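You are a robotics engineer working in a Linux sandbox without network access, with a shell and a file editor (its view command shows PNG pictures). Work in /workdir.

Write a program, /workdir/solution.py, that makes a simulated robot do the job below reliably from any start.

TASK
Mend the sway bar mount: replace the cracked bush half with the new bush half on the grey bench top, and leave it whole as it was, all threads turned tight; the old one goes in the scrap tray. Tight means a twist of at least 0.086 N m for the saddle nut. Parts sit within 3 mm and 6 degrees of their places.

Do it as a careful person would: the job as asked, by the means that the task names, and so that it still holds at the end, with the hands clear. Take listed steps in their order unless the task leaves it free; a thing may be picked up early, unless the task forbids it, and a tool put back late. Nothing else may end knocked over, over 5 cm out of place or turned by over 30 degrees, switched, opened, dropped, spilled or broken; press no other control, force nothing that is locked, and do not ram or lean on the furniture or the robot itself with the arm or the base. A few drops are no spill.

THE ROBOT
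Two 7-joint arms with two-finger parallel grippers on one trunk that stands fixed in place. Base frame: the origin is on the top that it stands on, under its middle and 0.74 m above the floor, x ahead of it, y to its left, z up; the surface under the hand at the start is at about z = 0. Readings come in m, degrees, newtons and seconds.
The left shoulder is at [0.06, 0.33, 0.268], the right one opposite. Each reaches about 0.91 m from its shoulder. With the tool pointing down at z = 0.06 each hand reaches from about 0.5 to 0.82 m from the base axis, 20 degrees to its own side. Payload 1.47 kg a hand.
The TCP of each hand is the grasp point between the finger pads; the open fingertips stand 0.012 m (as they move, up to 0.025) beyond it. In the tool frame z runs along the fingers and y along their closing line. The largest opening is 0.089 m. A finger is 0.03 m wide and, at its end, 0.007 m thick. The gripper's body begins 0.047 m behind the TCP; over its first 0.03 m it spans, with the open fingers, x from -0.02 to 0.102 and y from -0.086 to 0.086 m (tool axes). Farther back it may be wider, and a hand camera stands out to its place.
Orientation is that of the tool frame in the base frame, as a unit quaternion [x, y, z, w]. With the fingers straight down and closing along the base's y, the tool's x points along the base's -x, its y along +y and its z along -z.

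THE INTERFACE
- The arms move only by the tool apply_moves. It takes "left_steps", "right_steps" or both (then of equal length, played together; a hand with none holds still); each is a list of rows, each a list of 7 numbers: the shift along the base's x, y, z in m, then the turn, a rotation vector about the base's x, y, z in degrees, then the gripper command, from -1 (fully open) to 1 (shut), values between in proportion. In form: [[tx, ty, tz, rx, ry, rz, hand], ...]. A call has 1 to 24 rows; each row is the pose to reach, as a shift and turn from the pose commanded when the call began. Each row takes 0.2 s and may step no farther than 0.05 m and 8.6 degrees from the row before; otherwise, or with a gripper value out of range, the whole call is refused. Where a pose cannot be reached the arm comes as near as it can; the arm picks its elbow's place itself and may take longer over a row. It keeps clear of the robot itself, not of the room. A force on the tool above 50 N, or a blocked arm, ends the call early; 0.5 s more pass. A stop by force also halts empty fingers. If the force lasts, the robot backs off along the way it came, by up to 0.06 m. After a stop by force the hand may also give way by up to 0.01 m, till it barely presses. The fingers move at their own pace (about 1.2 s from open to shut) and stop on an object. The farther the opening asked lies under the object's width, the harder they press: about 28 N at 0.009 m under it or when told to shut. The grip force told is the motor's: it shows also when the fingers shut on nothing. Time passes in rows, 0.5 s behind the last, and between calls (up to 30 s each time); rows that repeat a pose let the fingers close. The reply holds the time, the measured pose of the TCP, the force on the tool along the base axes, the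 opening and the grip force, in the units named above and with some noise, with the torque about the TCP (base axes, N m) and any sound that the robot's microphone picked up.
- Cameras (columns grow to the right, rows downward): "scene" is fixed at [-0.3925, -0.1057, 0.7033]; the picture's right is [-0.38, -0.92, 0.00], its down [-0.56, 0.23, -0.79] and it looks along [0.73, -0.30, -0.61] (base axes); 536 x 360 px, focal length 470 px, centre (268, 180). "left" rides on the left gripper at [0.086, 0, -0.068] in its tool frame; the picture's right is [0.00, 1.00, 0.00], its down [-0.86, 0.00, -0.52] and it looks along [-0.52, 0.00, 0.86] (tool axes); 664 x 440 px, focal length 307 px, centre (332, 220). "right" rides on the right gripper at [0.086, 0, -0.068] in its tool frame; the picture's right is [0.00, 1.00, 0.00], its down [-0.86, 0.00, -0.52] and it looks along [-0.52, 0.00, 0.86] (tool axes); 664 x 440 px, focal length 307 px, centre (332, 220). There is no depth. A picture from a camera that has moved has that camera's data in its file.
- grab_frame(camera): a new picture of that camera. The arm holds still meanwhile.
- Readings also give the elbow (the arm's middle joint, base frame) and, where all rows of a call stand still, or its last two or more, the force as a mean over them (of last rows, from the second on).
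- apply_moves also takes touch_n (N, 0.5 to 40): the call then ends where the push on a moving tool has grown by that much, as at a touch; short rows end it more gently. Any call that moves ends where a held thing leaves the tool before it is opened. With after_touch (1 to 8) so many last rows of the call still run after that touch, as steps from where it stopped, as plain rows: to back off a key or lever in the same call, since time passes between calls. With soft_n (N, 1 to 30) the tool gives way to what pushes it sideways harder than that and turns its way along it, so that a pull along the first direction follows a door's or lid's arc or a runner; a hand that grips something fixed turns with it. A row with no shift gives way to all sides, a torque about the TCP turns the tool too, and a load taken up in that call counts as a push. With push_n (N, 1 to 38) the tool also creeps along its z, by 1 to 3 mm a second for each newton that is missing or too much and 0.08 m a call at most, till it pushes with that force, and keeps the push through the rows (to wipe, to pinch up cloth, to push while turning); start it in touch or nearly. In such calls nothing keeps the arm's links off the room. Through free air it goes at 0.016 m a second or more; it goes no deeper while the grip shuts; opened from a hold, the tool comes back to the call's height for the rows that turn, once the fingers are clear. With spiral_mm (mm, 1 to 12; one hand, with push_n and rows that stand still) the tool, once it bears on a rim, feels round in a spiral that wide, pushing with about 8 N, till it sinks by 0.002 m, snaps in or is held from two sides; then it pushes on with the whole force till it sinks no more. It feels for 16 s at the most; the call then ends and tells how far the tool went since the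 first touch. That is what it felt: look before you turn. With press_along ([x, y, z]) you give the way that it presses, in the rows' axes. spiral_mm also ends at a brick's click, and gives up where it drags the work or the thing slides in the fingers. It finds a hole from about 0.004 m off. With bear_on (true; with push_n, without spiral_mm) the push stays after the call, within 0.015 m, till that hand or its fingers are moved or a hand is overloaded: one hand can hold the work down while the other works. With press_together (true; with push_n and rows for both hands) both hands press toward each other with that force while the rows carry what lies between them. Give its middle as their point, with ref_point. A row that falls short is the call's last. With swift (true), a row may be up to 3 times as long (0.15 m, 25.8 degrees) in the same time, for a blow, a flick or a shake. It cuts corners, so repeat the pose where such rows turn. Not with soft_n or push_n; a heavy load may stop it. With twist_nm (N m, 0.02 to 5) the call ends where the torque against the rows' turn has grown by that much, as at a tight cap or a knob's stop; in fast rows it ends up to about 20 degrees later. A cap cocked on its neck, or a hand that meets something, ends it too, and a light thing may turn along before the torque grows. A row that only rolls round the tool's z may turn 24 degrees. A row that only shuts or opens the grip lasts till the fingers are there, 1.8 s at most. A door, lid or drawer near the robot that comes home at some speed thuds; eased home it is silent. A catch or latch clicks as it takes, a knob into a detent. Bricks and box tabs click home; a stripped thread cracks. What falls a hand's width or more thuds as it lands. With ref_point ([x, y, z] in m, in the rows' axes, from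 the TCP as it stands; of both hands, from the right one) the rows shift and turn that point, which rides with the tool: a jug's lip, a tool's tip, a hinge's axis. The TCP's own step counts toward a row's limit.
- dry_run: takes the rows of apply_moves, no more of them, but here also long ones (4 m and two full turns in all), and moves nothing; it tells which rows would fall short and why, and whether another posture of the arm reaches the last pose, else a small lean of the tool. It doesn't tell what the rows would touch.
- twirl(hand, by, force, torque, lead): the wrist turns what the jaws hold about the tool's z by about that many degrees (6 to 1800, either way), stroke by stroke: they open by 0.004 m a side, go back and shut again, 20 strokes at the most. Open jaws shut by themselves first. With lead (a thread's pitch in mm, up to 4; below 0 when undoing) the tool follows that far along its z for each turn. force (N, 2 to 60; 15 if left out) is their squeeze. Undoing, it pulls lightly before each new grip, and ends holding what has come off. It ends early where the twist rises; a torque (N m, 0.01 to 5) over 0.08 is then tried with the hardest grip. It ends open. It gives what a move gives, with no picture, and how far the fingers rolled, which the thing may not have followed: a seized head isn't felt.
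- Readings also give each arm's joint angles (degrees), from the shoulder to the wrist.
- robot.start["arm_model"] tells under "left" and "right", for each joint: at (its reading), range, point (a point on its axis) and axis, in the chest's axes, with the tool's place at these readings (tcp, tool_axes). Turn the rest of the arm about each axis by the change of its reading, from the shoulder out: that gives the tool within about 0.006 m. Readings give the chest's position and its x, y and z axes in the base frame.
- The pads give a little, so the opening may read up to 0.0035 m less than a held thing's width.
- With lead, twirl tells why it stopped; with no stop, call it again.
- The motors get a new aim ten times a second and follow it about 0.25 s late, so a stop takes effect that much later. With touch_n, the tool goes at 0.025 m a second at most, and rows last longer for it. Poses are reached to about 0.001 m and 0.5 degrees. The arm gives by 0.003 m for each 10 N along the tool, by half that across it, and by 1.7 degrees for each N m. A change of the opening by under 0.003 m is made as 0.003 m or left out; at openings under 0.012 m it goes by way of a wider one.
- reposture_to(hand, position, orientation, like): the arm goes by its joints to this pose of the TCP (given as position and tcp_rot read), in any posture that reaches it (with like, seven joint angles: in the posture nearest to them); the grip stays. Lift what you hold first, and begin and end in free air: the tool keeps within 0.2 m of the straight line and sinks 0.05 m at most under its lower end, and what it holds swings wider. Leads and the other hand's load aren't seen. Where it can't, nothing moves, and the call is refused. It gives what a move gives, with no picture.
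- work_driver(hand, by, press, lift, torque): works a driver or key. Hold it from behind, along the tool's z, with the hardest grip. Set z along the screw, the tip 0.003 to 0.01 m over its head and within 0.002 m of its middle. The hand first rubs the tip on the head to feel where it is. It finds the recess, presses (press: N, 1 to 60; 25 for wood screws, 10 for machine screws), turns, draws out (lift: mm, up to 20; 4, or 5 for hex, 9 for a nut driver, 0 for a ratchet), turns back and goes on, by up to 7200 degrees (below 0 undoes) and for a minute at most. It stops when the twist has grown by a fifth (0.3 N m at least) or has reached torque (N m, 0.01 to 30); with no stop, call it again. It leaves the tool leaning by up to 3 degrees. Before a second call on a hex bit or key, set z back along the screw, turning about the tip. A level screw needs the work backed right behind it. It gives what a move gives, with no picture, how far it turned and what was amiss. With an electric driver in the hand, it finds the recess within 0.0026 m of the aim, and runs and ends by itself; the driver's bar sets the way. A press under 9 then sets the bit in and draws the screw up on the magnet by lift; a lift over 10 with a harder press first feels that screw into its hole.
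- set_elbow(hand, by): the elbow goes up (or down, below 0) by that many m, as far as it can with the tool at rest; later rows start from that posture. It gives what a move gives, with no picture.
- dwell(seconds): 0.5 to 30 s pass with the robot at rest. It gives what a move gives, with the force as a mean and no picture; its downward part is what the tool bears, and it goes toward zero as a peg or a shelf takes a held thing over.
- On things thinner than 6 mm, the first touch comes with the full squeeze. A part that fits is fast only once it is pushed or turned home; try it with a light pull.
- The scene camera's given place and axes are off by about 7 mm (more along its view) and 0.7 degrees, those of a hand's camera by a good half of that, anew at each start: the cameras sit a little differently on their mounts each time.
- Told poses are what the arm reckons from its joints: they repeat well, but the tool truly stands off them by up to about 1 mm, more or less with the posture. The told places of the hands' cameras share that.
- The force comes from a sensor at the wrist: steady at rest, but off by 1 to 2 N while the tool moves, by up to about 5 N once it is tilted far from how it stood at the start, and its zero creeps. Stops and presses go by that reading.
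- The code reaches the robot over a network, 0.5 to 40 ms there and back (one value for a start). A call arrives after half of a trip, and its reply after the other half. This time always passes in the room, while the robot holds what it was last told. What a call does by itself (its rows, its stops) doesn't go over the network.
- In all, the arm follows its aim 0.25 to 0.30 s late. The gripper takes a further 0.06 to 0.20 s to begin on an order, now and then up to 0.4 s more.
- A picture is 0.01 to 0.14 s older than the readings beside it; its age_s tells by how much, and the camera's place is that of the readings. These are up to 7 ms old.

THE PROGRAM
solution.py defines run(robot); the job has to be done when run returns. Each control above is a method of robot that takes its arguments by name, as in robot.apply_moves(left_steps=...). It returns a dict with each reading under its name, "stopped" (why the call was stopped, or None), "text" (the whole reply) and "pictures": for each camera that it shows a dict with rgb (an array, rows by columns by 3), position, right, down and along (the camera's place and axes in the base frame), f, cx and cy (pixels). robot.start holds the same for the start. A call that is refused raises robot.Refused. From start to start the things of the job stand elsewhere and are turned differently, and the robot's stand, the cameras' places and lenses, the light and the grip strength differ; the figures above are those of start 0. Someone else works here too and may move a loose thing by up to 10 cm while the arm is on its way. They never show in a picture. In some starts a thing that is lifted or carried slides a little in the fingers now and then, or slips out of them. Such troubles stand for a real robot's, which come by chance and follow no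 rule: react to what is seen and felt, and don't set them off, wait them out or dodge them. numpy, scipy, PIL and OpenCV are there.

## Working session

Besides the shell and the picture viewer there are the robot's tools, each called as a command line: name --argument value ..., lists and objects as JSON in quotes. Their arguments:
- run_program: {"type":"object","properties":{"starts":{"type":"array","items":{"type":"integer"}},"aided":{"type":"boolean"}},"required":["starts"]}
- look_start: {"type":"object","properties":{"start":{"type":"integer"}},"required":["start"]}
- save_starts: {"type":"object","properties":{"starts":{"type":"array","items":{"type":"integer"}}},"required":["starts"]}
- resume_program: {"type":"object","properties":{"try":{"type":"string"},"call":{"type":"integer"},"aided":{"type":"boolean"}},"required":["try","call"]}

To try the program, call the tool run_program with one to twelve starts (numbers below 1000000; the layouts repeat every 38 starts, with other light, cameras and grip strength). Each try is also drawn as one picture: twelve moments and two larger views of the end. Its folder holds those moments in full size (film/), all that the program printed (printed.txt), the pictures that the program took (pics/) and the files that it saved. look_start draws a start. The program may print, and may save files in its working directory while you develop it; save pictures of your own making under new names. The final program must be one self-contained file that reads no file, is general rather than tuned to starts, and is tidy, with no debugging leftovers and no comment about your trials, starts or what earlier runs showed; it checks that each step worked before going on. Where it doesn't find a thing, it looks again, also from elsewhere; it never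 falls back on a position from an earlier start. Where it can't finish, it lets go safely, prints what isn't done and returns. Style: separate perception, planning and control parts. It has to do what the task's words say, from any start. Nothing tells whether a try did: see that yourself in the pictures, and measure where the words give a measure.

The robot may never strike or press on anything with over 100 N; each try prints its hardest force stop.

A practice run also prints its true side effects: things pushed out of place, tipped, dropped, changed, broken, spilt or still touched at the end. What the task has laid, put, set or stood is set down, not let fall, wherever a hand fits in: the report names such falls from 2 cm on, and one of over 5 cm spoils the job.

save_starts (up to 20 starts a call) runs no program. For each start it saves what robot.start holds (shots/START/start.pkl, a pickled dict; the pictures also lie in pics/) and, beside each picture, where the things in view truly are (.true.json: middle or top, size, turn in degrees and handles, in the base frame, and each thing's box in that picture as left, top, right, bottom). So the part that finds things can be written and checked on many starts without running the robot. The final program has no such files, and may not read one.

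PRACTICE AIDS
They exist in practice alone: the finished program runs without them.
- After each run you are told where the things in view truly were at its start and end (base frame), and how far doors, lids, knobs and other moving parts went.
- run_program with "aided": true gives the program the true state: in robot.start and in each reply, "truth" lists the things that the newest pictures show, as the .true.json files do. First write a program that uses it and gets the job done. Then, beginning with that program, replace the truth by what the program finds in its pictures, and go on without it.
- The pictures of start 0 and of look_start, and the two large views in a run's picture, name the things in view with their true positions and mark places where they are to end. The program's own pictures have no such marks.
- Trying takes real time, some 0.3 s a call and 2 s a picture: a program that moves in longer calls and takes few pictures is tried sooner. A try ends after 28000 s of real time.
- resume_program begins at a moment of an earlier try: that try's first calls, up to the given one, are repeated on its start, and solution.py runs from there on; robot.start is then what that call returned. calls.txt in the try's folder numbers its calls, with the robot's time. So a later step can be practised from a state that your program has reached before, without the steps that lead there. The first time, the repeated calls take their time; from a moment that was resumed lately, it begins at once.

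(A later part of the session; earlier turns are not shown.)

```bash
cd /workdir && cat src/i_job.py
```

```text
# ---------------------------------------------------------------------------- control: the job

TIGHTEN_TO = 0.17  # N m, well over the least twist asked for
THREAD_LENGTH = 0.008
STACK = ['new half', 'bar', 'upper half', 'clamp']
PECKS = 0.0009 * np.array([(0, 0), (0, 0), (0, 1), (0, -1), (1, 0), (-1, 0)])  # shifts to try when a part does not go in
STROKE_RISE = PITCH * STROKE / 360
SURVEY = [  # rounds of views: azimuth and distance from the arm's column, and the hand's lean
    [(62, 0.33, 25), (25, 0.33, 25), (-20, 0.33, 25)],
    [(0, 0.25, 0), (45, 0.25, 0), (85, 0.26, 15), (-50, 0.3, 20)],
    [(-30, 0.42, 35), (15, 0.42, 35), (55, 0.45, 20)],
]
CLOSE_VIEWS = [(0.22, 0, 15), (0.14, -65, 0), (0.14, 0, 0), (0.14, 65, 0), (0.18, 30, -12)]  # height, strain, lean


class Job:
    def __init__(self, robot):
        self.arm, self.idle = Arm(robot, 'right'), Arm(robot, 'left')
        self.scene = Scene([np.zeros(3), self.arm.column, self.idle.column])
        self.hand = Hand(self.arm, self.scene)
        self.planner = self.hand.planner
        self.fittings = dict.fromkeys(STACK, 0)

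    def steps(self):
        """What is to be done, in its order."""
        steps = [('find the things', self.survey), ('make room', self.make_room), ('measure the mount', self.measure)]
        steps += [(f'take the {name} off', partial(self.take_off, name)) for name in NUTS + ['clamp', 'upper half', 'bar']]
        steps += [('lay the cracked half in the tray', self.scrap)]
        steps += [(f'fit the {name}', partial(self.fit, name)) for name in STACK]
        steps += [(f'tighten the {name}', partial(self.screw_on, name)) for name in NUTS]
        return steps + [('check the mount', self.inspect)]

    def attempt(self, step):
        for _ in range(8):
            try:
                return step()
            except Mishap as mishap:
                note('MISHAP', mishap)
                last = mishap
                self.hand.recover()
        raise Trouble(last)

    def draw_in_idle_arm(self):
        idle, start = self.idle, self.idle.aim
        drawn = idle.column + 0.25 * heading(bearing(start[:3, 3] - idle.column))
        idle.follow([pose_of(at_height(point, 0.42), start[:3, :3]) for point in (start[:3, 3], drawn)], 0.045)

    def turn_away_idle_arm(self, point):
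        """Swings the idle hand round its column and stretches it, so that its elbow does not lean back over a point."""
        idle, azimuth = self.idle, bearing(point - self.idle.column) + 195
        swing = [idle.aim] + sweep(idle.aim, idle.column, azimuth - bearing(idle.aim[:3, 3] - idle.column), 8.0)
        idle.follow(swing + [pose_of(idle.column + 0.4 * heading(azimuth) + 0.52 * UP, swing[-1][:3, :3])], 0.03)
        note('idle', idle.reading('joint angles'), idle.reading('elbow'))

    def make_room(self):
        mount = self.scene.middle('stand')
        if np.linalg.norm((mount - self.idle.column)[:2]) < 0.45:
            self.turn_away_idle_arm(mount)

    def survey(self):
        self.draw_in_idle_arm()
        self.hand.travel([raised(self.arm.aim, max(0.38 - self.arm.aim[2, 3], 0))])
        pictures = []
        for views in SURVEY:
            self.scene.poses = {}
            for azimuth, radius, lean in views:
                if self.hand.go_to(self.hand.view_over(self.arm.column + radius * heading(azimuth), 0.38, 0, lean)):
                    pictures.append(self.hand.look())
            missing = self.scene.survey(pictures, self.arm.column + 0.28 * heading(30), 0.55)
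            if not missing:
                return
        if missing != ['leaflet']:
            raise Trouble(f'the {missing[-1]} is nowhere to be seen')

    def measure(self):
        mount = self.scene.middle('stand')
        self.hand.take_posture(self.arm.postures_for([mount])[0])
        pictures = []
        for z, strain, lean in CLOSE_VIEWS:
            if self.hand.go_to(self.hand.view_over(mount, z, strain, lean)):
                pictures.append(self.hand.look())
        if not self.scene.calibrate(pictures):
            raise Mishap('the mount does not show well enough')
        note('mount at', self.scene.poses['stand'][:3, 3], bearing(self.scene.poses['stand'][:, 0]), 1000 * difference(np.eye(4), self.scene.camera_error))

    def take_off(self, name):
        hand = self.hand
        if self.scene.is_on_stud(name) and not hand.hold:
            self.unscrew(name)
        hand.take(name, self.planner.on_bench)
        if name == 'bar' and self.scene.sits_true(name):
            self.scene.seats[name] = self.scene.seats[name] @ pose_of((0, 0, 0), turned('y', self.scene.off_seat(name)[1][1]))
        hand.set_aside()

    def scrap(self):
        hand = self.hand
        goal = hand.bring('cracked half', self.planner.in_tray)
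        before, picture = self.scene.poses['tray'], hand.see_hold()
        if not self.scene.check('tray', [picture]) or misfit(KINDS['tray'], self.scene.poses['tray'], before)[0] > 0.012:
            hand.set_aside()
            hand.locate('tray')
            raise Mishap('the tray has moved')
        if hand.lower(goal) > 0.006:
            raise Mishap('the cracked half does not reach the floor of the tray')
        hand.let_go(goal)
        hand.locate('cracked half')
        if not self.scene.is_over_tray(self.scene.middle('cracked half')):
            raise Mishap('the cracked half is not in the tray')

    def fit(self, name):
        """Seats a part and sees how it sits. One that is only a little off is seated anew a few times."""
        hand, scene = self.hand, self.scene
        under = STACK[:STACK.index(name)][-1:]
        if under and not scene.is_seated(under[0]):
            self.attempt(partial(self.fit, under[0]))
        if name == 'new half' and (hand.hold or not scene.lies_in_seat(name)):
            self.rest_new_half()
        self.fittings[name] += 1
        if self.put_in(name):
            hand.measure(name)
            if scene.sits_true(name) or scene.is_seated(name) and self.fittings[name] > 2:
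                return
            if scene.is_seated(name) or self.fittings[name] % 3:
                raise Mishap(f'the {name} does not sit right')
            hand.take(name, self.planner.on_bench)
        hand.set_aside()
        if under:
            hand.measure(under[0])
        raise Mishap(f'the {name} does not go home')

    def rest_new_half(self):
        """Taken from the bench the half is squeezed out of shape. It is laid across its seat, to be taken anew from there."""
        hand = self.hand
        goal = hand.aim_at_seat(hand.bring('new half', self.planner.crosswise))
        if hand.lower(goal, 0.004) > 0.008:
            raise Mishap('the new half does not reach the floor of the seat')
        hand.let_go(goal)
        hand.locate('new half')

    def put_in(self, name):
        """Brings a part to its seat and lets go of it there. If it does not go in, it stays in the hand."""
        hand, scene = self.hand, self.scene
        goal = nearest_twin(KINDS[name], scene.seat(name), hand.bring(name, self.planner.on_seat))
        if name == 'clamp':
            goal[:2, 3] += 0.7 * (scene.poses['upper half'] - scene.seat('upper half'))[:2, 3]
        for x, y in PECKS:
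            seat = hand.aim_at_seat(goal) @ pose_of((x, y, 0))
            if self.sink_in(seat) if hand.hold.grip is BY_THE_RIMS else self.lay_in(seat):
                hand.let_go(seat)
                return True
            hand.travel([raised(self.arm.aim, 0.004)])
        return False

    def lay_in(self, seat):
        """Lowers the held part till it bears. A squeezed half rides high on the bar, and sinks as it springs open."""
        early = 0.002 if self.hand.hold.squash == 1 else 0.015
        return self.hand.lower(seat, early) <= early

    def sink_in(self, seat):
        """Lowers the half into its seat as far as the fingers can go; it sinks the rest when they open."""
        hand = self.hand
        tool = hand.hold.tool_for(seat)
        return hand.feel_down(raised(tool, self.planner.crowding(tool, hand.hold)), 0.0) < 0.002

    def regrip(self, start):
        """The poses and openings that let a nut go, roll the hand back to a pose and grip again."""
        aim = self.arm.aim
        angle = wrap(tool_yaw(start) - tool_yaw(aim))
        over = rolled(start, -angle)
        poses = [aim] + filled([aim, over], 0.01, 6.0) + rolling(over, angle) + [start] * 2
        return poses, [self.hand.gape] * (len(poses) - 1) + [0]

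    def work_nut(self, poses, openings=None, **options):
        outcome = self.hand.expect(self.arm.play(poses, openings, **options), 'done', 'twist')
        hold = self.hand.hold
        self.scene.poses[hold.name] = self.arm.aim @ hold.pose
        if not self.hand.fits(hold):
            raise Mishap(f'the fingers lost the flats of the {hold.name}')
        return outcome

    def stroke(self, start, angle):
        """Takes a new grip at a pose and turns the nut by an angle, anticlockwise as seen from above."""
        poses, openings = self.regrip(start)
        turn = rolling(start, angle)
        turn.append(raised(turn[-1], PITCH * angle / 360))
        self.work_nut(poses + turn, openings + [0] * len(turn))

    def comes_free(self):
        """Pulls lightly on the held nut. Tells whether it follows."""
        before, aim = self.arm.force[2], self.arm.aim
        self.hand.expect(self.arm.play([raised(aim, 0.003)] * 3))
        note('pull', before, self.arm.force[2])
        if abs(self.arm.force[2] - before) < 4.0:
            return True
        self.hand.expect(self.arm.play([aim]))
        return False

    def unscrew(self, name):
        hand = self.hand
        if not hand.reach_for(name, lambda: self.planner.wrenching(name, STROKE)):
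            postures = self.arm.postures_for([self.scene.middle(name)])
            hand.take_posture(postures[postures.index(self.arm.posture) - 2])
            raise Mishap(f'the {name} is out of reach')
        start = self.arm.aim
        for _ in range(24):
            self.stroke(start, STROKE)
            start = raised(start, STROKE_RISE)
            if (self.scene.poses[name] - self.scene.seat(name))[2, 3] > THREAD_LENGTH - 0.0015 and self.comes_free():
                return
        raise Mishap(f'the {name} does not come off')

    def start_thread(self, name):
        """Sets a nut on its stud and turns it till it holds. Gives how far above its seat it then is."""
        hand, arm = self.hand, self.arm
        seat = hand.aim_at_seat(hand.bring(name, self.planner.on_seat))
        rise = hand.lower(seat, THREAD_LENGTH + 0.002)
        if abs(rise - THREAD_LENGTH) < 0.004:
            start = raised(arm.aim, -0.0008)
            turn = sweep(start, seat[:3, 3], -STROKE, 8.0, -STROKE_RISE)
            hand.expect(arm.play([start] + turn + turn[-1:]))
            if not self.comes_free():
                self.scene.poses[name] = raised(seat, THREAD_LENGTH - STROKE_RISE)
                return tool_yaw(start)
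        hand.recover()
        hand.set_aside()
        raise Mishap(f'the {name} did not take the thread')

    def screw_on(self, name):
        hand, arm = self.hand, self.arm
        yaw = self.start_thread(name)
        nut = self.scene.poses[name]
        axis, rise, grip = at_height(nut[:3, 3], self.scene.seat(name)[2, 3]), THREAD_LENGTH - STROKE_RISE, hand.hold.grip
        upright = pose_of(axis + (NUT.shape.middle[2] - grip.depth + tip_reach(grip.width)) * UP, pointing_down(yaw))
        while rise > 0.002:
            self.stroke(raised(upright, rise), -STROKE)
            note('stroke', rise * 1000, arm.twist, arm.force)
            rise -= STROKE_RISE
        for _ in range(12):
            self.work_nut(*self.regrip(raised(upright, rise)))
            rest = arm.twist
            outcome = self.work_nut(rolling(arm.aim, -STROKE, 8.0), twist_nm=0.06)
            note('stroke', outcome, rise * 1000, rest, arm.twist, arm.force)
            if outcome == 'twist':
                break
            rise = max(rise - STROKE_RISE, 0)
        if wrap(tool_yaw(arm.aim) - yaw) < 25 - STROKE:
            self.work_nut(*self.regrip(rolled(arm.aim, 60)))
        twists = [0, 0]
        while min(twists[-2:]) < TIGHTEN_TO and len(twists) < 24:
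            self.work_nut([rolled(arm.aim, -1.2)] * 2)
            twists.append(arm.twist - rest)
        note('twists', np.array(twists))
        hand.let_go(pose_of(axis, self.scene.poses[name][:3, :3]))
        hand.locate(name)
        if min(twists[-2:]) < TIGHTEN_TO or not self.scene.is_seated(name):
            raise Trouble(f'the {name} is not tight')

    def inspect(self):
        self.hand.go_to(self.hand.view_over(self.scene.middle('stand'), 0.2))
        picture = self.hand.look()
        for name in ['clamp', 'upper half', 'bar'] + NUTS:
            self.scene.check(name, [picture])


def run(robot):
    job = Job(robot)
    steps = job.steps()
    for index, (words, step) in enumerate(steps):
        note('STEP', words, job.arm.reply['clock'], job, index)
        try:
            job.attempt(step)
        except (Trouble, Mishap) as trouble:
            print(f'Stopped: {trouble}. Not done: ' + '; '.join(words for words, _ in steps[index:]) + '.')
            return
    print('The mount is mended.')
```

```bash
cd /workdir && cat src/a_base.py src/c_parts.py src/h_hand.py
```

```text
import itertools
import math
from functools import partial
from typing import NamedTuple

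import cv2
import numpy as np
from scipy import ndimage
from scipy.optimize import least_squares
from scipy.spatial import ConvexHull
from scipy.spatial.transform import Rotation as Rot

UP = np.array([0.0, 0.0, 1.0])
FULL_OPENING = 0.0889


class Mishap(Exception):
    """A step went wrong in a way that a new try may mend."""


class Trouble(Exception):
    """The job cannot go on."""


def wrap(angle, period=360.0):
    return (angle + period / 2) % period - period / 2


def heading(yaw):
    return np.array([math.cos(math.radians(yaw)), math.sin(math.radians(yaw)), 0.0])


def bearing(vector):
    return math.degrees(math.atan2(vector[1], vector[0]))


def at_height(point, z):
    return np.array([point[0], point[1], z])


def turned(axis, angle):
    return Rot.from_euler(axis, angle, degrees=True).as_matrix()


def pose_of(position, frame=None):
    pose = np.eye(4)
    pose[:3, 3] = position
    if frame is not None:
        pose[:3, :3] = frame
    return pose


def placed(pose, points):
    return np.asarray(points) @ pose[:3, :3].T + pose[:3, 3]


def turn_between(first, second):
    """The rotation vector, in degrees, that takes one pose's or frame's axes to another's."""
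    return Rot.from_matrix(second[:3, :3] @ first[:3, :3].T).as_rotvec(degrees=True)


def nudged(pose, step):
    """A pose shifted by step[:3] and turned about its own origin by step[3:] (radians)."""
    return pose_of(pose[:3, 3] + step[:3], Rot.from_rotvec(step[3:]).as_matrix() @ pose[:3, :3])


def pointing_down(yaw):
    """The tool frame with the fingers down and the camera toward this yaw."""
    x = heading(yaw)
    return np.column_stack([x, np.cross(-UP, x), -UP])


def tip_reach(opening):
    """How far the fingertips stand beyond the TCP."""
    return float(np.interp(opening, [0.0, 0.017, 0.032, 0.044, 0.052, 0.07, FULL_OPENING],
                           [0.0250, 0.0255, 0.0249, 0.0238, 0.0227, 0.0186, 0.0125]))


# ---------------------------------------------------------------------------- the things of the job

STUD_X = 0.066
STUD_TOP = 0.063
SPLIT_Z = 0.0487
PITCH = 0.0015
NUT_FLATS = 0.017
TRAY_FLOOR = 0.004
POST_RADIUS = 0.065


def bush_half(colour):
    """The origin is on the bore's axis, which is y; the bore opens upward."""
    def profile(width, top):
        return mirrored([(width - 0.0068, -0.0287), (width, -0.0219), (width, top), (0.0196, top)]
                        + arc(0.0196, -15, -90, 6))
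    flanges = [Prism(profile(0.0324, 0), 'y', (side * 0.0169, side * 0.0219), colour) for side in (-1, 1)]
    return Shape([Prism(profile(0.0291, -0.0002), 'y', (-0.0169, 0.0169), colour)] + flanges, 0.003)


def bar_stub():
    collars = [Prism(hexagon(0.0457), 'y', (side * 0.0239, side * 0.0305)) for side in (-1, 1)]
    return Shape([Prism(circle(0.0188, count=24), 'y', (-0.0619, 0.0619), 'dark', [circle(0.0151)])] + collars, 0.003)


def saddle_clamp():
    hump = mirrored([(0.0246, 0.0339), (0.0346, 0.0239), (0.0346, 0), (0.0297, 0), (0.0297, 0.022), (0.0227, 0.0291)])
    ears = [Prism(np.add(rectangle(0.0236, 0.016), (side * 0.0582, 0)), 'z', (0, 0.0046), 'brass',
                  [circle(0.0061, (side * STUD_X, 0), 16)]) for side in (-1, 1)]
    return Shape([Prism(hump, 'y', (-0.016, 0.016), 'brass')] + ears, 0.003)


def saddle_nut():
    """The origin is under the flange; two flats face along x."""
    bore = [circle(0.0052, count=16)]
    return Shape([Prism(circle(0.0105), 'z', (0, 0.002), None, bore),
                  Prism(hexagon(NUT_FLATS, 30), 'z', (0.002, 0.0125), None, bore)], 0.0015)


def mount_stand():
    """The bolted plate with its seat and studs; x runs through the studs and y along the bar."""
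    block = mirrored([(0.084, 0.005), (0.084, 0.0486), (0.03, 0.0486), (0.03, 0.027), (0.023, 0.02)])
    prisms = [Prism(rectangle(0.1113, 0.0338), 'z', (0, 0.005), 'dark'), Prism(block, 'y', (-0.0158, 0.0158), 'dark')]
    for side in (-1, 1):
        prisms.append(Prism(circle(0.0045, (side * STUD_X, 0), 16), 'z', (0.0486, STUD_TOP), 'brass'))
        for bolt in ((side * 0.1001, -0.0203), (side * 0.1001, 0.0203)):
            prisms.append(Prism(circle(0.0073, bolt, 16), 'z', (0.005, 0.006)))
            prisms.append(Prism(hexagon(0.01, 30, bolt), 'z', (0.006, 0.0124)))
    stand = Shape(prisms, 0.004)
    towers = [np.add(rectangle(0.027, 0.0243), (side * 0.057, 0.0243)) for side in (-1, 1)]
    stand.pieces[1:2] = [Hull(Prism(part, 'y', (-0.0158, 0.0158)).corners()) for part in towers + [rectangle(0.03, 0.02)]]
    return stand


def scrap_tray():
    """It is seen by its outer outline alone, but is hollow to the hand."""
    def rounded(half_x, half_y, radius=0.012):
        return mirrored(arc(radius, -90, 0, 4, (half_x - radius, radius - half_y))
                        + arc(radius, 0, 90, 4, (half_x - radius, half_y - radius)))
    tray = Shape([Prism(rounded(0.075, 0.06), 'z', (0.0285, 0.03), 'yellow'),
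                  Prism(rounded(0.07, 0.055), 'z', (0, 0.0285), 'yellow')], 0.005)
    tray.prisms = [Prism(rectangle(0.065, 0.05), 'z', (0, TRAY_FLOOR - 0.001))]
    for side in (-1, 1):
        tray.prisms.append(Prism(np.add(rectangle(0.002, 0.05), (side * 0.068, 0)), 'z', (0, 0.03)))
        tray.prisms.append(Prism(np.add(rectangle(0.065, 0.002), (0, side * 0.053)), 'z', (0, 0.03)))
    tray.pieces = [Hull(prism.corners()) for prism in tray.prisms]
    return tray


def leaflet():
    """A wedge whose printed face looks along -y, with the print's grid and its boldest drawings."""
    def patch(x, y, half_x, half_y):
        return np.array(rectangle(half_x, half_y)) + (x, y)
    grid = [patch(x, y, 0.05, 0.066) for x, y in ((-0.15, 0.073), (-0.05, 0.205), (0.05, 0.073), (0.15, 0.205))]
    drawings = [(-0.05, 0.2, 'red'), (0.152, 0.207, 'red'), (-0.158, 0.203, 'dark'), (0.152, 0.062, 'brass')]
    face = Shape([Prism(patch(0, 0.151, 0.21, 0.151), 'z', (-0.002, 0), None, grid)], 0.012)
    marks = Shape([Prism(patch(x, y, 0.02, 0.008), 'z', (0, 0.0005), colour) for x, y, colour in drawings], 0.003)
    back = Shape([Prism([(-0.09, 0), (0.0965, 0), (0.06, 0.26)], 'x', (-0.21, 0.21))], 0.05)
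    for unseen in (marks, back):
        unseen.edges, unseen.sharp = unseen.edges[:0], unseen.sharp[:0]
    lean = pose_of((0, -0.0965, 0.002), turned('x', 60))
    return Assembly([(face, lean), (marks, lean), (back, np.eye(4))])


def finger_shape(opening):
    """A little more than the two fingers fill, in the tool's frame."""
    tip, inner = tip_reach(opening) + 0.001, opening / 2 - 0.0005
    profile = [(inner, tip), (inner + 0.009, tip), (inner + 0.014, tip - 0.031), (inner + 0.03, tip - 0.051),
               (0.076, -0.055), (0.076, -0.07), (inner, -0.07)]
    return Shape([Prism([(side * y, z) for y, z in profile], 'x', (-0.016, 0.016)) for side in (-1, 1)], 0.05)


class Grip(NamedTuple):
    """A way to hold a part, in its own frame."""
    axis: tuple       # the closing line
    width: float
    depth: float      # how far under the part's middle the fingertips go


class Kind(NamedTuple):
    shape: Shape
    colour: str
    twins: list       # turns after which it looks the same
    rests: list       # the ways in which it can lie on the bench
    grips: list       # the preferred one first
    squash: float = 1.0  # the share of its width that is left if it gives in a grip
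    spin: tuple = (0, 0, 0)  # the axis about which it may turn in its seat


X, Y, Z = np.eye(3)
UPRIGHT, OVERTURNED = np.eye(3), turned('y', 180)
HALF_TURNS = [UPRIGHT, turned('z', 180)]
HALF_RESTS = [UPRIGHT, OVERTURNED, turned('x', 90), turned('y', 90)]
ALONG_BORE, ACROSS_BORE = Grip(Y, 0.0438, 0.012), Grip(X, 0.0582, 0.008)
BY_THE_RIMS = Grip(X, 0.0582, -0.006)  # shallow, to keep the fingers above the seat's walls
RED_HALF = bush_half('red')
NUT = Kind(saddle_nut(), None, [turned('z', 60 * k) for k in range(6)],
           [UPRIGHT, OVERTURNED, turned('y', 101), turned('y', 95) @ turned('z', 30)],
           [Grip(heading(60 * k), NUT_FLATS, 0.0028) for k in range(3)], spin=Z)
KINDS = {
    'stand': Kind(mount_stand(), 'dark', HALF_TURNS, [UPRIGHT], []),
    'tray': Kind(scrap_tray(), 'yellow', HALF_TURNS, [UPRIGHT], []),
    'leaflet': Kind(leaflet(), 'red', [UPRIGHT], [UPRIGHT], []),
    'cracked half': Kind(bush_half('brown'), 'brown', HALF_TURNS, HALF_RESTS, [ALONG_BORE, ACROSS_BORE], 0.7),
    'new half': Kind(RED_HALF, 'red', HALF_TURNS, HALF_RESTS, [ACROSS_BORE, ALONG_BORE, BY_THE_RIMS], 0.7),
    'upper half': Kind(RED_HALF, 'red', HALF_TURNS, HALF_RESTS, [ACROSS_BORE, ALONG_BORE], 0.7),
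    'bar': Kind(bar_stub(), 'dark', [flip @ turned('y', 60 * k) for flip in HALF_TURNS for k in range(6)],
                [UPRIGHT], [Grip(Y, 0.061, -0.0185)], spin=Y),
    'clamp': Kind(saddle_clamp(), 'brass', HALF_TURNS, [UPRIGHT, turned('x', 90), OVERTURNED],
                  [Grip(X, 0.0692, 0.0068), Grip(Y, 0.032, 0.0068)]),
    'first nut': NUT,
    'second nut': NUT,
}
SEATS = {
    'stand': np.eye(4),
    'cracked half': pose_of((0, 0, SPLIT_Z)),
    'new half': pose_of((0, 0, SPLIT_Z)),
    'bar': pose_of((0, 0, 0.0481)),
    'upper half': pose_of((0, 0, SPLIT_Z), OVERTURNED),
    'clamp': pose_of((0, 0, 0.049)),
    'first nut': pose_of((-STUD_X, 0, 0.0537)),
    'second nut': pose_of((STUD_X, 0, 0.0537)),
}
NUTS = ['first nut', 'second nut']
FITTED = [name for name in SEATS if name != 'new half']
WHOLE_MOUNT = Kind(Assembly([(KINDS[name].shape, SEATS[name]) for name in FITTED]), 'brass', HALF_TURNS, [UPRIGHT], [])
POST = Shape([Prism(circle(POST_RADIUS, count=12), 'z', (0, 0.03)), Prism(circle(0.048, count=12), 'z', (0.03, 0.12))], 0.05)


def nearest_twin(kind, pose, like):
    """Of the poses in which the thing looks the same, the one turned most like another."""
    twin = max(kind.twins, key=lambda turn: np.trace(like[:3, :3].T @ pose[:3, :3] @ turn))
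    return pose @ pose_of((0, 0, 0), twin)


def misfit(kind, pose, goal):
    """How far a thing is from a goal pose, in m and in degrees."""
    pose = nearest_twin(kind, pose, goal)
    shift = placed(pose, kind.shape.middle) - placed(goal, kind.shape.middle)
    turn, spin = turn_between(goal, pose), goal[:3, :3] @ kind.spin
    return np.linalg.norm(shift), np.linalg.norm(turn - spin * (spin @ turn))
# ---------------------------------------------------------------------------- control: handling parts

class Hand:
    """The working arm's skills: looking, taking, carrying and setting down."""

    def __init__(self, arm, scene):
        self.arm, self.scene = arm, scene
        self.planner = Planner(arm, scene)
        self.hold = None
        self.gape = FULL_OPENING

    def look(self):
        return self.arm.picture(self.scene.camera_error)

    def expect(self, outcome, *wanted):
        if outcome == 'lost' and self.hold and not self.fits(self.hold):
            self.scene.poses[self.hold.name] = self.arm.pose @ self.hold.pose
            self.hold = None
            raise Mishap('it left the fingers')
        if outcome not in (wanted or ['done']):
            raise Mishap(f'a move ended as {outcome}')
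        return outcome

    def travel(self, route, step=0.045):
        self.expect(self.arm.follow(thinned([self.arm.aim] + route), step))

    def go_to(self, goal):
        """Brings the empty hand to a pose, or as far above it as the things there ask for."""
        self.arm.asked = FULL_OPENING
        route = self.planner.route_to(goal)
        if route:
            self.travel(route)
        return bool(route)

    def view_over(self, point, z, strain=0.0, lean=0.0):
        yaw = bearing(point - self.arm.column) + POSTURES[self.arm.posture].yaw + strain
        return pose_of(at_height(point, z), pointing_down(yaw) @ turned('y', lean))

    def take_posture(self, posture):
        """Changes the arm's posture high up and to the side, where nothing is in the way."""
        point = self.arm.column + 0.32 * heading(-30)
        hub = pose_of(at_height(point, 0.38), pointing_down(-30 + POSTURES[posture].yaw))
        if self.arm.posture != posture and self.go_to(self.view_over(point, 0.38)):
            self.arm.change_posture(posture, hub)
            note('posture', self.arm.posture, self.arm.reading('joint angles'))

    def withdraw(self):
        self.travel(self.planner.free_routes(self.arm.aim)[0][:1], 0.015)

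    def locate(self, name):
        """Sees where a thing is: from here if it can, else from above and from farther off."""
        pictures = [self.look()]
        if self.scene.check(name, pictures):
            return
        centre = self.scene.middle(name)
        for z, strain, extent in ((0.2, 0, 0.13), (0.2, 70, 0.13), (0.26, -70, 0.2), (0.34, 30, 0.35), (0.34, -30, 0.45)):
            if self.go_to(self.view_over(centre, z, strain)):
                pictures = pictures[-2:] + [self.look()]
                if self.scene.search(name, pictures, extent):
                    return
        raise Trouble(f'the {name} is nowhere to be seen')

    def two_views(self, point):
        """Pictures of a place from two sides."""
        self.arm.asked = FULL_OPENING
        first = float(np.clip(self.arm.wound, -65, 65))
        pictures = []
        for strain in (first, first - math.copysign(75, first)):
            if self.go_to(self.view_over(point, 0.12, strain)):
                pictures.append(self.look())
        return pictures

    def measure(self, name):
        """Sees just how a thing sits in the mount."""
        pictures = self.two_views(self.scene.middle(name))
        if len(pictures) < 2 or not self.scene.measure(name, pictures):
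            self.locate(name)

    def reach_for(self, name, choose):
        """Grips a part, seen afresh from above, as a planning function chooses. Tells whether there is a way."""
        for _ in range(4):
            self.arm.asked = FULL_OPENING
            plan = choose()
            if not plan:
                return False
            _, hold, route = plan
            self.travel(route)
            before = self.scene.poses[name]
            self.locate(name)
            shift, turn = misfit(KINDS[name], self.scene.poses[name], before)
            if shift < 0.005 and turn < 6 and np.linalg.norm(difference(self.arm.aim, route[-1])) < 0.01:
                self.close_on(hold.tool_for(nearest_twin(KINDS[name], self.scene.poses[name], before)), hold)
                return True
        raise Mishap(f'the {name} is never where it was')

    def close_on(self, tool, hold):
        upward = unit(UP - tool[:3, 1] * tool[2, 1])
        above = pose_of(tool[:3, 3] + upward * (self.arm.aim[2, 3] - tool[2, 3]), tool[:3, :3])
        self.arm.asked = self.gape = hold.gape
        self.expect(self.arm.play(filled([self.arm.aim, above], 0.02, 8.0) + [above] * 4))
        self.expect(self.arm.follow([tool], 0.004, touch_n=6), 'done', 'touch')
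        if self.arm.aim[2, 3] - tool[2, 3] > 0.003:
            raise Mishap(f'the fingers met something on their way to the {hold.name}')
        self.arm.open_to(0)
        note('grip', hold.name, self.arm.opening, self.arm.reading('finger_force'), self.arm.force, self.arm.wound, 1000 * difference(tool, self.arm.pose)[:3])
        if not self.fits(hold):
            raise Mishap(f'the fingers did not close on the {hold.name} as they should')
        part = tool @ hold.pose
        part[:3, 3] += tool[:3, 1] * (tool[:3, 1] @ (self.arm.pose - tool)[:3, 3])
        self.hold = hold._replace(pose=np.linalg.inv(pose_of(self.arm.pose[:3, 3], tool[:3, :3])) @ part)
        if self.arm.opening < 0.85 * hold.grip.width:
            self.hold = self.hold._replace(squash=KINDS[hold.name].squash)

    def fits(self, hold):
        """Whether the fingers stand as they should on this part."""
        return hold.grip.width * KINDS[hold.name].squash - 0.004 < self.arm.opening < 1.12 * hold.grip.width

    def see_hold(self):
        """Sees how the part lies in the fingers. Gives the picture."""
        if not self.fits(self.hold):
            self.expect('lost')
        hold, picture = self.hold, self.look()
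        shape = KINDS[hold.name].shape
        if hold.squash < 1:
            shape = shape.squashed(hold.grip.axis, hold.squash)
        seen = find_held(shape, picture.tool @ hold.pose, picture, self.scene.bodies(hold.name))
        note('held', hold.name, seen, self.arm.opening, 1000 * difference(hold.pose, np.linalg.inv(picture.tool) @ seen.pose))
        if seen.score > SURE - 0.1:
            self.hold = hold._replace(pose=np.linalg.inv(picture.tool) @ seen.pose)
        self.scene.poses[hold.name] = picture.tool @ self.hold.pose
        return picture

    def carry(self, places_for):
        """Carries the held part to above one of its places. Gives the part's pose there, or None if there is no way."""
        plan = self.planner.delivery(self.hold, places_for(self.hold), self.arm.aim, self.arm.wound)
        if not plan:
            return None
        place, route = plan
        self.travel(route[:1], 0.006)
        self.travel(route, 0.02)
        return place @ self.hold.pose

    def feel_down(self, tool, beyond, touch=4.0):
        """Lowers the hand onto a pose, and a little beyond, till it touches. Gives how far above the pose it is."""
        above = raised(tool, max(self.arm.aim[2, 3] - tool[2, 3], 0))
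        if np.linalg.norm(difference(self.arm.aim, above) * [1, 1, 1, 0.05, 0.05, 0.05]) > 3e-4:
            self.expect(self.arm.play(filled([self.arm.aim, above], 0.01, 4.0) + [above]))
        outcome = self.expect(self.arm.follow([raised(tool, -beyond)], 0.002, touch_n=touch), 'done', 'touch')
        note('down', outcome, 1000 * difference(tool, self.arm.pose)[:3], self.arm.force)
        return self.arm.pose[2, 3] - tool[2, 3]

    def lower(self, goal, early=0.002):
        """Lowers the held part toward a pose till it bears on something. Gives how far above that pose it is.

        A touch that comes earlier than expected may be a false one, and is tried once more.
        """
        tool = self.hold.tool_for(goal)
        gap = self.feel_down(tool, 0.012)
        if gap > early:
            gap = self.feel_down(tool, 0.012, 6.0)
        if gap < -0.011:
            raise Mishap(f'the {self.hold.name} meets nothing')
        return gap

    def let_go(self, pose):
        """Opens the fingers on a part that rests at about this pose, and gets clear."""
        self.scene.poses[self.hold.name] = pose
        self.hold = None
        self.arm.open_to(self.gape)
        self.withdraw()

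    def set_aside(self):
        """Lays the held part on a free spot of the bench."""
        goal = self.carry(self.planner.on_bench)
        if goal is None:
            raise Trouble(f'there is no place to lay the {self.hold.name}')
        name = self.hold.name
        self.see_hold()
        if self.lower(goal) > 0.008:
            raise Mishap('something lies on that spot')
        self.let_go(goal)
        self.locate(name)

    def take(self, name, places_for):
        """Takes a part so that it can go to one of its places, if need be by way of the bench or another posture."""
        for rank in (None, 0, 0, 0, 1, 0, 0, 2, 0, 0):
            if self.hold:
                return
            if rank is not None:
                self.take_posture(self.arm.postures_for([self.scene.middle(name), self.scene.middle('stand')])[rank])
            if self.reach_for(name, lambda: self.planner.transfer(name, places_for)):
                return
            if rank is not None and self.reach_for(name, lambda: self.planner.transfer(name, self.planner.on_bench)):
                self.set_aside()
        raise Trouble(f'the {name} is out of reach')

    def bring(self, name, places_for):
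        """Brings a part to above one of its places. Gives its pose there."""
        self.take(name, places_for)
        goal = self.carry(places_for)
        if goal is None:
            self.set_aside()
            raise Mishap(f'the {name} needs another grip')
        return goal

    def aim_at_seat(self, goal):
        """The seated pose of the held part, as a fresh picture of part and mount gives it."""
        name = self.hold.name
        offset = self.scene.mount_offset(self.see_hold(), name)
        note('offset', 1000 * difference(goal, offset @ goal))
        return offset @ goal

    def recover(self):
        """After a mishap: gets clear, and keeps what is still held."""
        if self.hold and self.fits(self.hold):
            start = self.arm.aim
            self.travel(self.planner.laden_routes(start, self.arm.wound, start, self.hold)[0][:1], 0.008)
        else:
            self.hold = None
            self.arm.open_to(max(self.gape, self.arm.asked))
            self.withdraw()
```

```bash
cd /workdir && cat src/ff_moves.py src/g_arm.py src/ee_scene.py
```

```text
# ---------------------------------------------------------------------------- planning: moves

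STROKE = 120.0  # degrees that a nut is turned in one grip


class Hold(NamedTuple):
    name: str
    grip: Grip
    pose: np.ndarray  # the part's pose in the tool's frame
    squash: float = 1.0  # the share of its width that is left

    @property
    def gape(self):
        """The opening that frees the part."""
        return min(FULL_OPENING, self.grip.width + 0.015)

    def tool_for(self, pose):
        return pose @ np.linalg.inv(self.pose)


class Planner:
    """Chooses grips, places and paths that are clear of the scene and that the arm can follow."""

    def __init__(self, arm, scene):
        self.arm, self.scene = arm, scene

    def effort(self, tool):
        lean = math.degrees(math.acos(np.clip(-tool[2, 2], -1, 1)))
        return (self.arm.strain(tool) / 90) ** 2 + lean / 45

    def crowding(self, tool, hold, play=0.0):
        """How far the hand would have to be raised there, give or take some play, to be clear of all but its part."""
        pieces = [(piece, pose) for shape, pose in self.scene.bodies(hold.name) for piece in shape.pieces]
        balls = np.vstack([hand_balls(width) for width in (hold.gape, hold.grip.width, hold.grip.width * hold.squash)])
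        tools = [pose_of(play * heading(yaw)) @ tool for yaw in range(0, 360, 90 if play else 360)]
        return lifts_needed(tools, balls, pieces, 0.0005).max()

    def grasps(self, name):
        """The clear ways to grip a part where it is, as (cost, tool pose, hold)."""
        kind, pose, found = KINDS[name], self.scene.poses[name], []
        for rank, grip in enumerate(kind.grips):
            closing = pose[:3, :3] @ grip.axis
            if abs(closing[2]) > 0.72 or grip is BY_THE_RIMS and pose[2, 2] < 0.99:
                continue
            down = unit(closing * closing[2] - UP)
            for side, lean in itertools.product((closing, -closing), (0,) if grip is BY_THE_RIMS else (0, -30, 30, -60)):
                frame = np.column_stack([np.cross(side, down), side, down]) @ turned('y', lean)
                for aside in (0,) if grip is BY_THE_RIMS or self.scene.is_on_stud(name) else (0, -0.009, 0.009):
                    tool = pose_of(self.scene.middle(name) + frame @ (aside, 0, grip.depth - tip_reach(grip.width)), frame)
                    lift = max(0, self.crowding(tool, Hold(name, grip, None)))
                    if lift < max(0.001, 0.8 * grip.depth):
                        tool = raised(tool, lift)
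                        cost = self.effort(tool) + 100 * (lift + abs(aside)) + rank * (kind is not NUT)
                        found.append((cost, tool, Hold(name, grip, np.linalg.inv(tool) @ pose)))
                        break
        return sorted(found, key=lambda entry: entry[0])

    def on_seat(self, hold):
        """The tool poses that seat a held part, as (cost, pose). An old part goes back as it was."""
        kind, found = KINDS[hold.name], []
        for rank, twin in enumerate(kind.twins):
            tool = hold.tool_for(self.scene.seat(hold.name) @ pose_of((0, 0, 0), twin))
            upright = tool[2, 2] < -math.cos(math.radians(12 if kind is NUT else 35))
            if upright and self.crowding(tool, hold) < (0.016 if hold.grip is BY_THE_RIMS else 0.002):
                if kind is NUT:
                    found.append((self.effort(tool) + self.effort(spun(tool, tool[:3, 3], -STROKE)), tool))
                else:
                    found.append((self.effort(tool) + 2 * (rank > 0 and hold.name in FITTED), tool))
        return sorted(found, key=lambda entry: entry[0])

    def crosswise(self, hold):
        """The tool poses that lay a held half across the floor of its seat, as (cost, pose)."""
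        tools = [hold.tool_for(self.scene.seat(hold.name) @ pose_of((0, 0, 0), turned('z', yaw))) for yaw in (-90, 90)]
        found = [(self.effort(tool), tool) for tool in tools if tool[2, 2] < -0.8 and self.crowding(tool, hold) < 0.002]
        return sorted(found, key=lambda entry: entry[0])

    def lying_frames(self, hold):
        """Tool frames in which a held part rests on a level surface, as (cost, frame)."""
        kind, options = KINDS[hold.name], []
        for rest, twin in itertools.product(kind.rests, kind.twins):
            frame = rest @ twin @ hold.pose[:3, :3].T
            if frame[2, 2] < -0.4 and abs(frame[2, 1]) < 0.35 and frame[2, 0] > -0.6:
                upset = 1 - (rest @ twin)[2] @ SEATS[hold.name][2, :3]
                options.append((4 * upset * (hold.name != 'cracked half') + 2 * frame[2, 2] + 2, frame))
        if not options:
            return []
        cost, frame = min(options, key=lambda entry: entry[0])
        return [(cost, turned('z', yaw) @ frame) for yaw in range(0, 360, 20)]

    def in_tray(self, hold):
        floor = self.scene.poses['tray'][:3, 3] + TRAY_FLOOR * UP
        tools = [hold.tool_for(KINDS[hold.name].shape.resting(floor, frame @ hold.pose[:3, :3]))
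                 for _, frame in self.lying_frames(hold)]
        return sorted([(self.effort(tool), tool) for tool in tools], key=lambda entry: entry[0])[:8:2]

    def on_bench(self, hold):
        """Tool poses that lay a held part on a free spot, where its best grip is easy, as (cost, pose)."""
        kind, scene = KINDS[hold.name], self.scene
        room = BenchRoom(scene, hold.name)
        spots = lattice((0.3, 0.3, 0), 0.015) + at_height(scene.middle(hold.name), 0)
        offsets = spots - self.arm.column
        radii, azimuths = np.linalg.norm(offsets, axis=1), np.degrees(np.arctan2(offsets[:, 1], offsets[:, 0]))
        awkward = 8 * np.linalg.norm(spots - at_height(scene.middle(hold.name), 0), axis=1) \
            + 25 * (np.maximum(0.23 - radii, 0) + np.maximum(radii - 0.44, 0)) \
            + 25 * np.maximum(0.22 - np.linalg.norm(spots[:, None] - scene.posts, axis=2).min(1), 0) \
            + 0.1 * np.maximum(np.abs(self.arm.shoulder_turn(azimuths)) - 145, 0)
        options = []
        for cost, frame in self.lying_frames(hold):
            pose = kind.shape.resting(np.zeros(3), frame @ hold.pose[:3, :3])
            free = room.at(spots[:, None] + shape_balls(kind.shape, pose)[:, :3]).min(1)
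            strain = self.arm.strain_of(tool_yaw(frame), azimuths)
            best = wrap(self.arm.strain_of(bearing(pose[:3, :3] @ kind.grips[0].axis) + 90, azimuths), 180)
            costs = cost + awkward + (strain / 90) ** 2 + (best / 90) ** 2 + 30 * np.maximum(0.04 - free, 0)
            options += [(costs[k], pose_of(spots[k]) @ hold.tool_for(pose)) for k in np.flatnonzero(free > 0.027)]
        found = []
        for cost, tool in sorted(options, key=lambda entry: entry[0])[:1500]:
            if all(np.linalg.norm(tool[:3, 3] - other[:3, 3]) > 0.05 for _, other in found) \
                    and self.crowding(tool, hold, 0.006) < 0.001:
                found.append((cost, tool))
                if len(found) == 5:
                    break
        return found

    def free_routes(self, goal):
        """Paths of the empty hand to above a pose."""
        balls, bodies = hand_balls(self.arm.asked), self.scene.bodies()

        def needs(poses):
            return np.maximum(lifts_needed(poses, balls, bodies, 0.022), lifts_needed(poses, balls, [], 0.06))
        return routes(self.arm, self.arm.aim, self.arm.wound, goal, needs)

    def laden_routes(self, start, wound, goal, hold):
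        """Paths to above a pose on which a held part just clears what it passes."""
        shape, bodies = KINDS[hold.name].shape, self.scene.bodies(hold.name)
        load, hand = shape_balls(shape, hold.pose), hand_balls(hold.grip.width)

        def needs(poses):
            return np.maximum(lifts_needed(poses, load, bodies, 0.01), lifts_needed(poses, hand, bodies, 0.01))
        return routes(self.arm, start, wound, goal, needs, self.scene.posts, POST_RADIUS + shape.radius + 0.01)

    def route_to(self, goal, beyond=()):
        """A path of the empty hand to above a pose, from which it can go on through further poses."""
        return next((route for route in self.free_routes(goal)[:3] if self.arm.can_follow(route + list(beyond))), None)

    def delivery(self, hold, places, start, wound, before=()):
        """The first of the places that a held part can be brought to, and the path to above it."""
        for _, place in places[:5]:
            beyond = [place] + sweep(place, place[:3, 3], -STROKE) * self.is_on_stud(hold, place)
            for route in self.laden_routes(start, wound, place, hold)[:2]:
                if self.arm.can_follow(list(before) + route + beyond):
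                    return place, route
        return None

    def is_on_stud(self, hold, tool):
        return hold.name in NUTS and bool((tool @ hold.pose)[2, 3] > 0.04)

    def transfer(self, name, places_for):
        """A grasp from which a part can be brought to one of its places: the tool pose, the hold and the path there."""
        options = []
        for cost, tool, hold in self.grasps(name)[:12]:
            places = places_for(hold)
            if places:
                options.append((cost + places[0][0], tool, hold, places))
        for _, tool, hold, places in sorted(options, key=lambda entry: entry[0])[:5]:
            route = self.route_to(tool, [tool])
            if route and self.delivery(hold, places, tool, self.arm.strain(tool), route + [tool]):
                return tool, hold, route
        return None

    def wrenching(self, name, turn):
        """A grasp of a nut on its stud from which it can be turned so far."""
        options = [(self.effort(tool) + self.effort(spun(tool, tool[:3, 3], turn)), tool, hold)
                   for _, tool, hold in self.grasps(name) if tool[2, 2] < -0.99]
        for _, tool, hold in sorted(options, key=lambda entry: entry[0]):
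            route = self.route_to(tool, [tool] + sweep(tool, tool[:3, 3], turn))
            if route:
                return tool, hold, route
        return None


class BenchRoom:
    """How far points of the bench are from the things on it and from the rim of where it is known to be."""
    CELL = 0.004

    def __init__(self, scene, but):
        self.back = np.linalg.inv(scene.poses['stand'])
        prints = [placed(self.back @ pose, shape.corners)[:, :2] for shape, pose in scene.clutter(but)]
        known = np.vstack(prints + [[(-0.42, 0), (0.42, 0)]])
        self.low = known.min(0) + 0.04
        size = (known.max(0) - 0.02 - self.low) / self.CELL
        free = np.zeros(size[::-1].astype(int), np.uint8)
        free[1:-1, 1:-1] = 1
        for corners in prints:
            cv2.fillConvexPoly(free, cv2.convexHull(np.round((corners - self.low) / self.CELL).astype(np.int32)), 0)
        self.gaps = cv2.distanceTransform(free, cv2.DIST_L2, 5) * self.CELL

    def at(self, points):
        cells = np.round((placed(self.back, points)[..., :2] - self.low) / self.CELL).astype(int)
        cells = np.clip(cells, 0, np.array(self.gaps.shape[::-1]) - 1)
        return self.gaps[cells[..., 1], cells[..., 0]]
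# ---------------------------------------------------------------------------- control: one arm

class Posture(NamedTuple):
    joints: list  # the joints' angles for a hand straight ahead
    yaw: float    # the hand's easiest yaw off its bearing
    roll: float   # the last joint's angle at that yaw


POSTURES = {
    'plain': Posture([0, -25, 0, 100, 0, 80, 0], 0, 0),
    'elbow right': Posture([93, -35, -68, 128, 145, -71, -116], -60, -70),
    'elbow left': Posture([-93, -35, 68, 128, -145, -71, 116], 60, 70),
}


class Arm:
    """Moves one arm through tool poses and keeps its readings."""

    def __init__(self, robot, side):
        self.robot, self.side = robot, side
        self.mirror = 1 if side == 'right' else -1
        self.reply = robot.start
        shoulder = np.add(robot.start['arm_model'][side]['point'][0], robot.start['chest position'])
        self.column = at_height(shoulder, 0)
        self.posture = 'plain'
        self.aim = self.pose
        self.asked = FULL_OPENING
        self.camera_mounts = []

    def reading(self, name):
        return self.reply[f'{self.side}_{name}']

    @property
    def pose(self):
        return pose_of(self.reading('position'), Rot.from_quat(self.reading('tcp_rot')).as_matrix())

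    @property
    def force(self):
        return np.array(self.reply.get(f'{self.side}_mean force', self.reading('force')))

    @property
    def twist(self):
        return self.reading('wrist_torque')[2]

    @property
    def opening(self):
        return self.reading('opening')

    @property
    def wound(self):
        """How far the hand is rolled from its easiest yaw, unwrapped by the last joint."""
        guess = POSTURES[self.posture].roll - self.reading('joint angles')[6]
        return guess + wrap(self.strain(self.aim) - guess)

    def strain_of(self, yaw, azimuth):
        """How far a yaw of the hand is from the easiest one at an azimuth, counted as for the right arm."""
        return wrap(self.mirror * (yaw - azimuth) - POSTURES[self.posture].yaw)

    def strain(self, pose):
        return self.strain_of(tool_yaw(pose), bearing(pose[:3, 3] - self.column))

    def shoulder_turn(self, azimuth):
        return POSTURES[self.posture].joints[0] + azimuth

    def postures_for(self, points):
        """The postures, the likeliest first, for work at these points. Close in, the elbow has to be aside."""
        offset = min((at_height(point - self.column, 0) for point in points), key=np.linalg.norm)
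        aside = ['elbow right', 'elbow left'][::-1 if bearing(offset) > 65 else 1]
        return [aside[0], 'plain', aside[1]] if np.linalg.norm(offset) < 0.3 else ['plain'] + aside

    def rows(self, poses, openings=None):
        rows, last = [], np.zeros(3)
        for pose, opening in zip(poses, openings or [self.asked] * len(poses)):
            turn = turn_between(self.aim, pose)
            last = min(turn, turn - 360 * unit(turn), key=lambda way: np.linalg.norm(way - last))
            grip = np.clip(1 - 2 * opening / FULL_OPENING, -1, 1)
            rows.append([float(value) for value in (*(pose[:3, 3] - self.aim[:3, 3]), *last, grip)])
        return rows

    def can_follow(self, poses):
        try:
            reply = self.robot.dry_run(**{f'{self.side}_steps': self.rows(thinned([self.aim] + list(poses)))})
        except self.robot.Refused:
            return False
        return 'fall short' not in reply['text']

    def play(self, poses, openings=None, **options):
        """One call, one row for each pose. Tells how it ended."""
        self.reply = self.robot.apply_moves(**{f'{self.side}_steps': self.rows(poses, openings)}, **options)
        self.asked = openings[-1] if openings else self.asked
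        stopped = self.reply['stopped']
        if stopped:
            signs = {'left the tool': 'lost', 'as much as was asked': 'touch', 'torque grew': 'twist'}
            outcome = next((word for sign, word in signs.items() if sign in stopped), 'blocked')
        else:
            outcome = 'short' if any('out of reach' in key for key in self.reply) else 'done'
        self.aim = poses[-1] if outcome == 'done' else self.pose
        return outcome

    def follow(self, poses, step=0.03, **options):
        """Goes through these poses in rows of this length at most."""
        rows = filled([self.aim] + list(poses), step, 8.0)
        for first in range(0, len(rows), 20):
            outcome = self.play(rows[first:first + 20], **options)
            if outcome != 'done':
                return outcome
        return 'done'

    def open_to(self, opening):
        return self.play([self.aim], [opening])

    def change_posture(self, posture, pose):
        like = list(POSTURES[posture].joints)
        like[0] += self.mirror * bearing(pose[:3, 3] - self.column)
        try:
            self.reply = self.robot.reposture_to(
                hand=self.side, position=pose[:3, 3].tolist(),
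                orientation=Rot.from_matrix(pose[:3, :3]).as_quat().tolist(), like=[float(q) for q in like])
        except self.robot.Refused:
            return False
        self.aim = self.pose
        joints = self.reading('joint angles')
        self.posture = 'plain' if joints[5] > 0 else 'elbow right' if joints[2] < 0 else 'elbow left'
        return self.posture == posture

    def picture(self, camera_error=None, shot=None):
        """A picture of the hand's camera, with the tool's pose at that moment."""
        shot = shot or self.robot.grab_frame(camera=self.side)['pictures'][self.side]
        picture = Picture(shot, camera_error)
        self.camera_mounts.append(np.linalg.inv(picture.told) @ self.pose)
        first = self.camera_mounts[0]
        picture.tool = picture.told @ nudged(first, np.mean([difference(first, m) for m in self.camera_mounts], 0))
        picture.blockers = [(finger_shape(self.opening), picture.tool)]
        return picture
# ---------------------------------------------------------------------------- perception: the scene

class Scene:
    """Where the things are, as last seen or put."""

    def __init__(self, posts):
        self.posts = posts
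        self.poses = {}
        self.seats = dict(SEATS)
        self.camera_error = np.eye(4)

    def bodies(self, *but):
        return [(KINDS[name].shape, pose) for name, pose in self.poses.items() if name not in but]

    def clutter(self, *but):
        return self.bodies(*but) + [(POST, pose_of(post)) for post in self.posts]

    def seat(self, name):
        return self.poses['stand'] @ self.seats[name]

    def middle(self, name):
        return placed(self.poses[name], KINDS[name].shape.middle)

    def is_over_tray(self, point):
        offset = placed(np.linalg.inv(self.poses['tray']), point)
        return abs(offset[0]) < 0.065 and abs(offset[1]) < 0.05

    def off_seat(self, name):
        """The shift (m) and turn (degrees) of a part from its seat, in the mount's axes."""
        kind, seat, axes = KINDS[name], self.seat(name), self.poses['stand'][:3, :3]
        pose = nearest_twin(kind, self.poses[name], seat)
        return (placed(pose, kind.shape.middle) - placed(seat, kind.shape.middle)) @ axes, turn_between(seat, pose) @ axes

    def is_seated(self, name):
        """A part may lie a little low, since the new half gives under the bar's weight."""
        shift, turn = self.off_seat(name)
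        lean = np.linalg.norm(turn * (1 - np.array(KINDS[name].spin)))
        return bool(np.linalg.norm(shift[:2]) < 0.0018 and -0.0036 < shift[2] < 0.0018 and lean < 4)

    def sits_true(self, name):
        """The bar has room to slide and to roll in its seat, but should do neither."""
        shift, turn = self.off_seat(name)
        return self.is_seated(name) and (name != 'bar' or abs(shift[1]) < 0.0013 and abs(turn[1]) < 4.5)

    def lies_in_seat(self, name):
        """Whether a half lies in its seat, however it is turned."""
        return bool(np.linalg.norm(self.off_seat(name)[0]) < 0.012)

    def is_on_stud(self, name):
        return name in NUTS and bool(np.linalg.norm((self.poses[name] - self.seat(name))[:2, 3]) < 0.003)

    def set_mount(self, pose):
        self.poses.update({name: pose @ SEATS[name] for name in FITTED})

    def survey(self, pictures, centre, extent):
        """Looks for the mount and the things around it. Gives the names of those not found."""
        self.poses = {}
        mount = find_lying(WHOLE_MOUNT, pictures, [], likely_places(WHOLE_MOUNT, pictures, [], centre, extent, 5))
        note('mount', mount)
        if not mount or mount.score < SURE - 0.05:
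            return ['mount']
        self.set_mount(nearest_twin(WHOLE_MOUNT, mount.pose, pose_of((0, 0, 0), turned('z', -90))))
        others = ['leaflet', 'tray', 'new half']
        for name in others:
            if name == 'leaflet':
                seen = find_leaflet(pictures, self.poses['stand'], self.bodies())
            else:
                places = likely_places(KINDS[name], pictures, self.clutter(), centre, extent, 4)
                seen = find_lying(KINDS[name], pictures, self.bodies(), places)
            note(name, seen)
            if seen and seen.score > SURE:
                self.poses[name] = seen.pose
        return [name for name in others if name not in self.poses]

    def calibrate(self, pictures):
        """Sets the mount's pose and the camera's error from close views of the whole mount."""
        others = self.bodies(*FITTED)
        mount, views = self.poses['stand'], []
        for index in 2 * list(range(len(pictures))):
            picture = pictures[index]
            picture.pose = picture.told @ self.camera_error
            seen = find_near(WHOLE_MOUNT, mount, [picture], others, LOOSE, 0.012)
            note('view', seen)
            views = [view for view in views if view[0] is not picture] + [(picture, seen)] * bool(seen.score > SURE)
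            if views:
                mount, self.camera_error = calibrate(views, mount, self.camera_error)
        self.set_mount(mount)
        return len(views) >= 3

    def check(self, name, pictures, *but):
        """Fits a thing where it is thought to be. Tells whether it is there."""
        others = self.bodies(name, *but)
        if self.is_on_stud(name):
            seen = find_on_stud(self.seat(name), pictures, others)
        else:
            seen = find_near(KINDS[name], self.poses[name], pictures, others, ROLLING if name == 'bar' else LYING)
        note(name, seen)
        if seen.score > SURE:
            self.poses[name] = seen.pose
        return seen.score > SURE

    def measure(self, name, pictures):
        """Fits a thing at its seat without taking its height and lean for granted. Tells whether it is there."""
        shape, others = KINDS[name].shape, self.bodies(name)
        seen = find_in_space(shape, self.poses[name], pictures, others)
        if seen.score < SURE + 0.15:
            seen = max(seen, find_askew(shape, [self.poses[name]], pictures, others), key=lambda found: found.score)
        if seen.score > SURE:
            self.poses[name] = seen.pose
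        note('measured', name, seen, 1000 * self.off_seat(name)[0], self.off_seat(name)[1])
        return seen.score > SURE

    def search(self, name, pictures, extent):
        """Looks for a thing that is not where it was thought to be. Tells whether it is found."""
        kind, others = KINDS[name], self.bodies(name)
        places = likely_places(kind, pictures, self.clutter(name, 'tray'), self.middle(name), extent, 6)
        if name != 'tray':
            places = [place + TRAY_FLOOR * UP * self.is_over_tray(place) for place in places]
        found = [find_lying(kind, pictures, others, places)]
        if name in NUTS:
            found.append(find_on_stud(self.seat(name), pictures, others))
        elif name in SEATS:
            found.append(find_near(kind, self.seat(name), pictures, others, ROLLING))
        found = [seen for seen in found if seen and seen.score > SURE]
        if found:
            seen = max(found, key=lambda sighting: sighting.score)
            note('found ' + name, seen)
            self.poses[name] = nearest_twin(kind, seen.pose, self.poses[name])
        return bool(found)

    def mount_offset(self, picture, held):
        """The move that takes the mount, as it is known, to where this picture shows it."""
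        names = [name for name in SEATS if name != held and self.is_seated(name)]
        back = np.linalg.inv(self.poses['stand'])
        whole = Assembly([(KINDS[name].shape, back @ self.poses[name]) for name in names])
        slack = np.array([1e-3, 1e-3, 2e-4, 0.002, 0.002, 0.005])
        seen = refine(whole, self.poses['stand'], [picture], self.bodies(*names), slack, reach=4.0)
        note('stand', seen)
        return seen.pose @ back if seen.score > SURE - 0.1 else np.eye(4)
```

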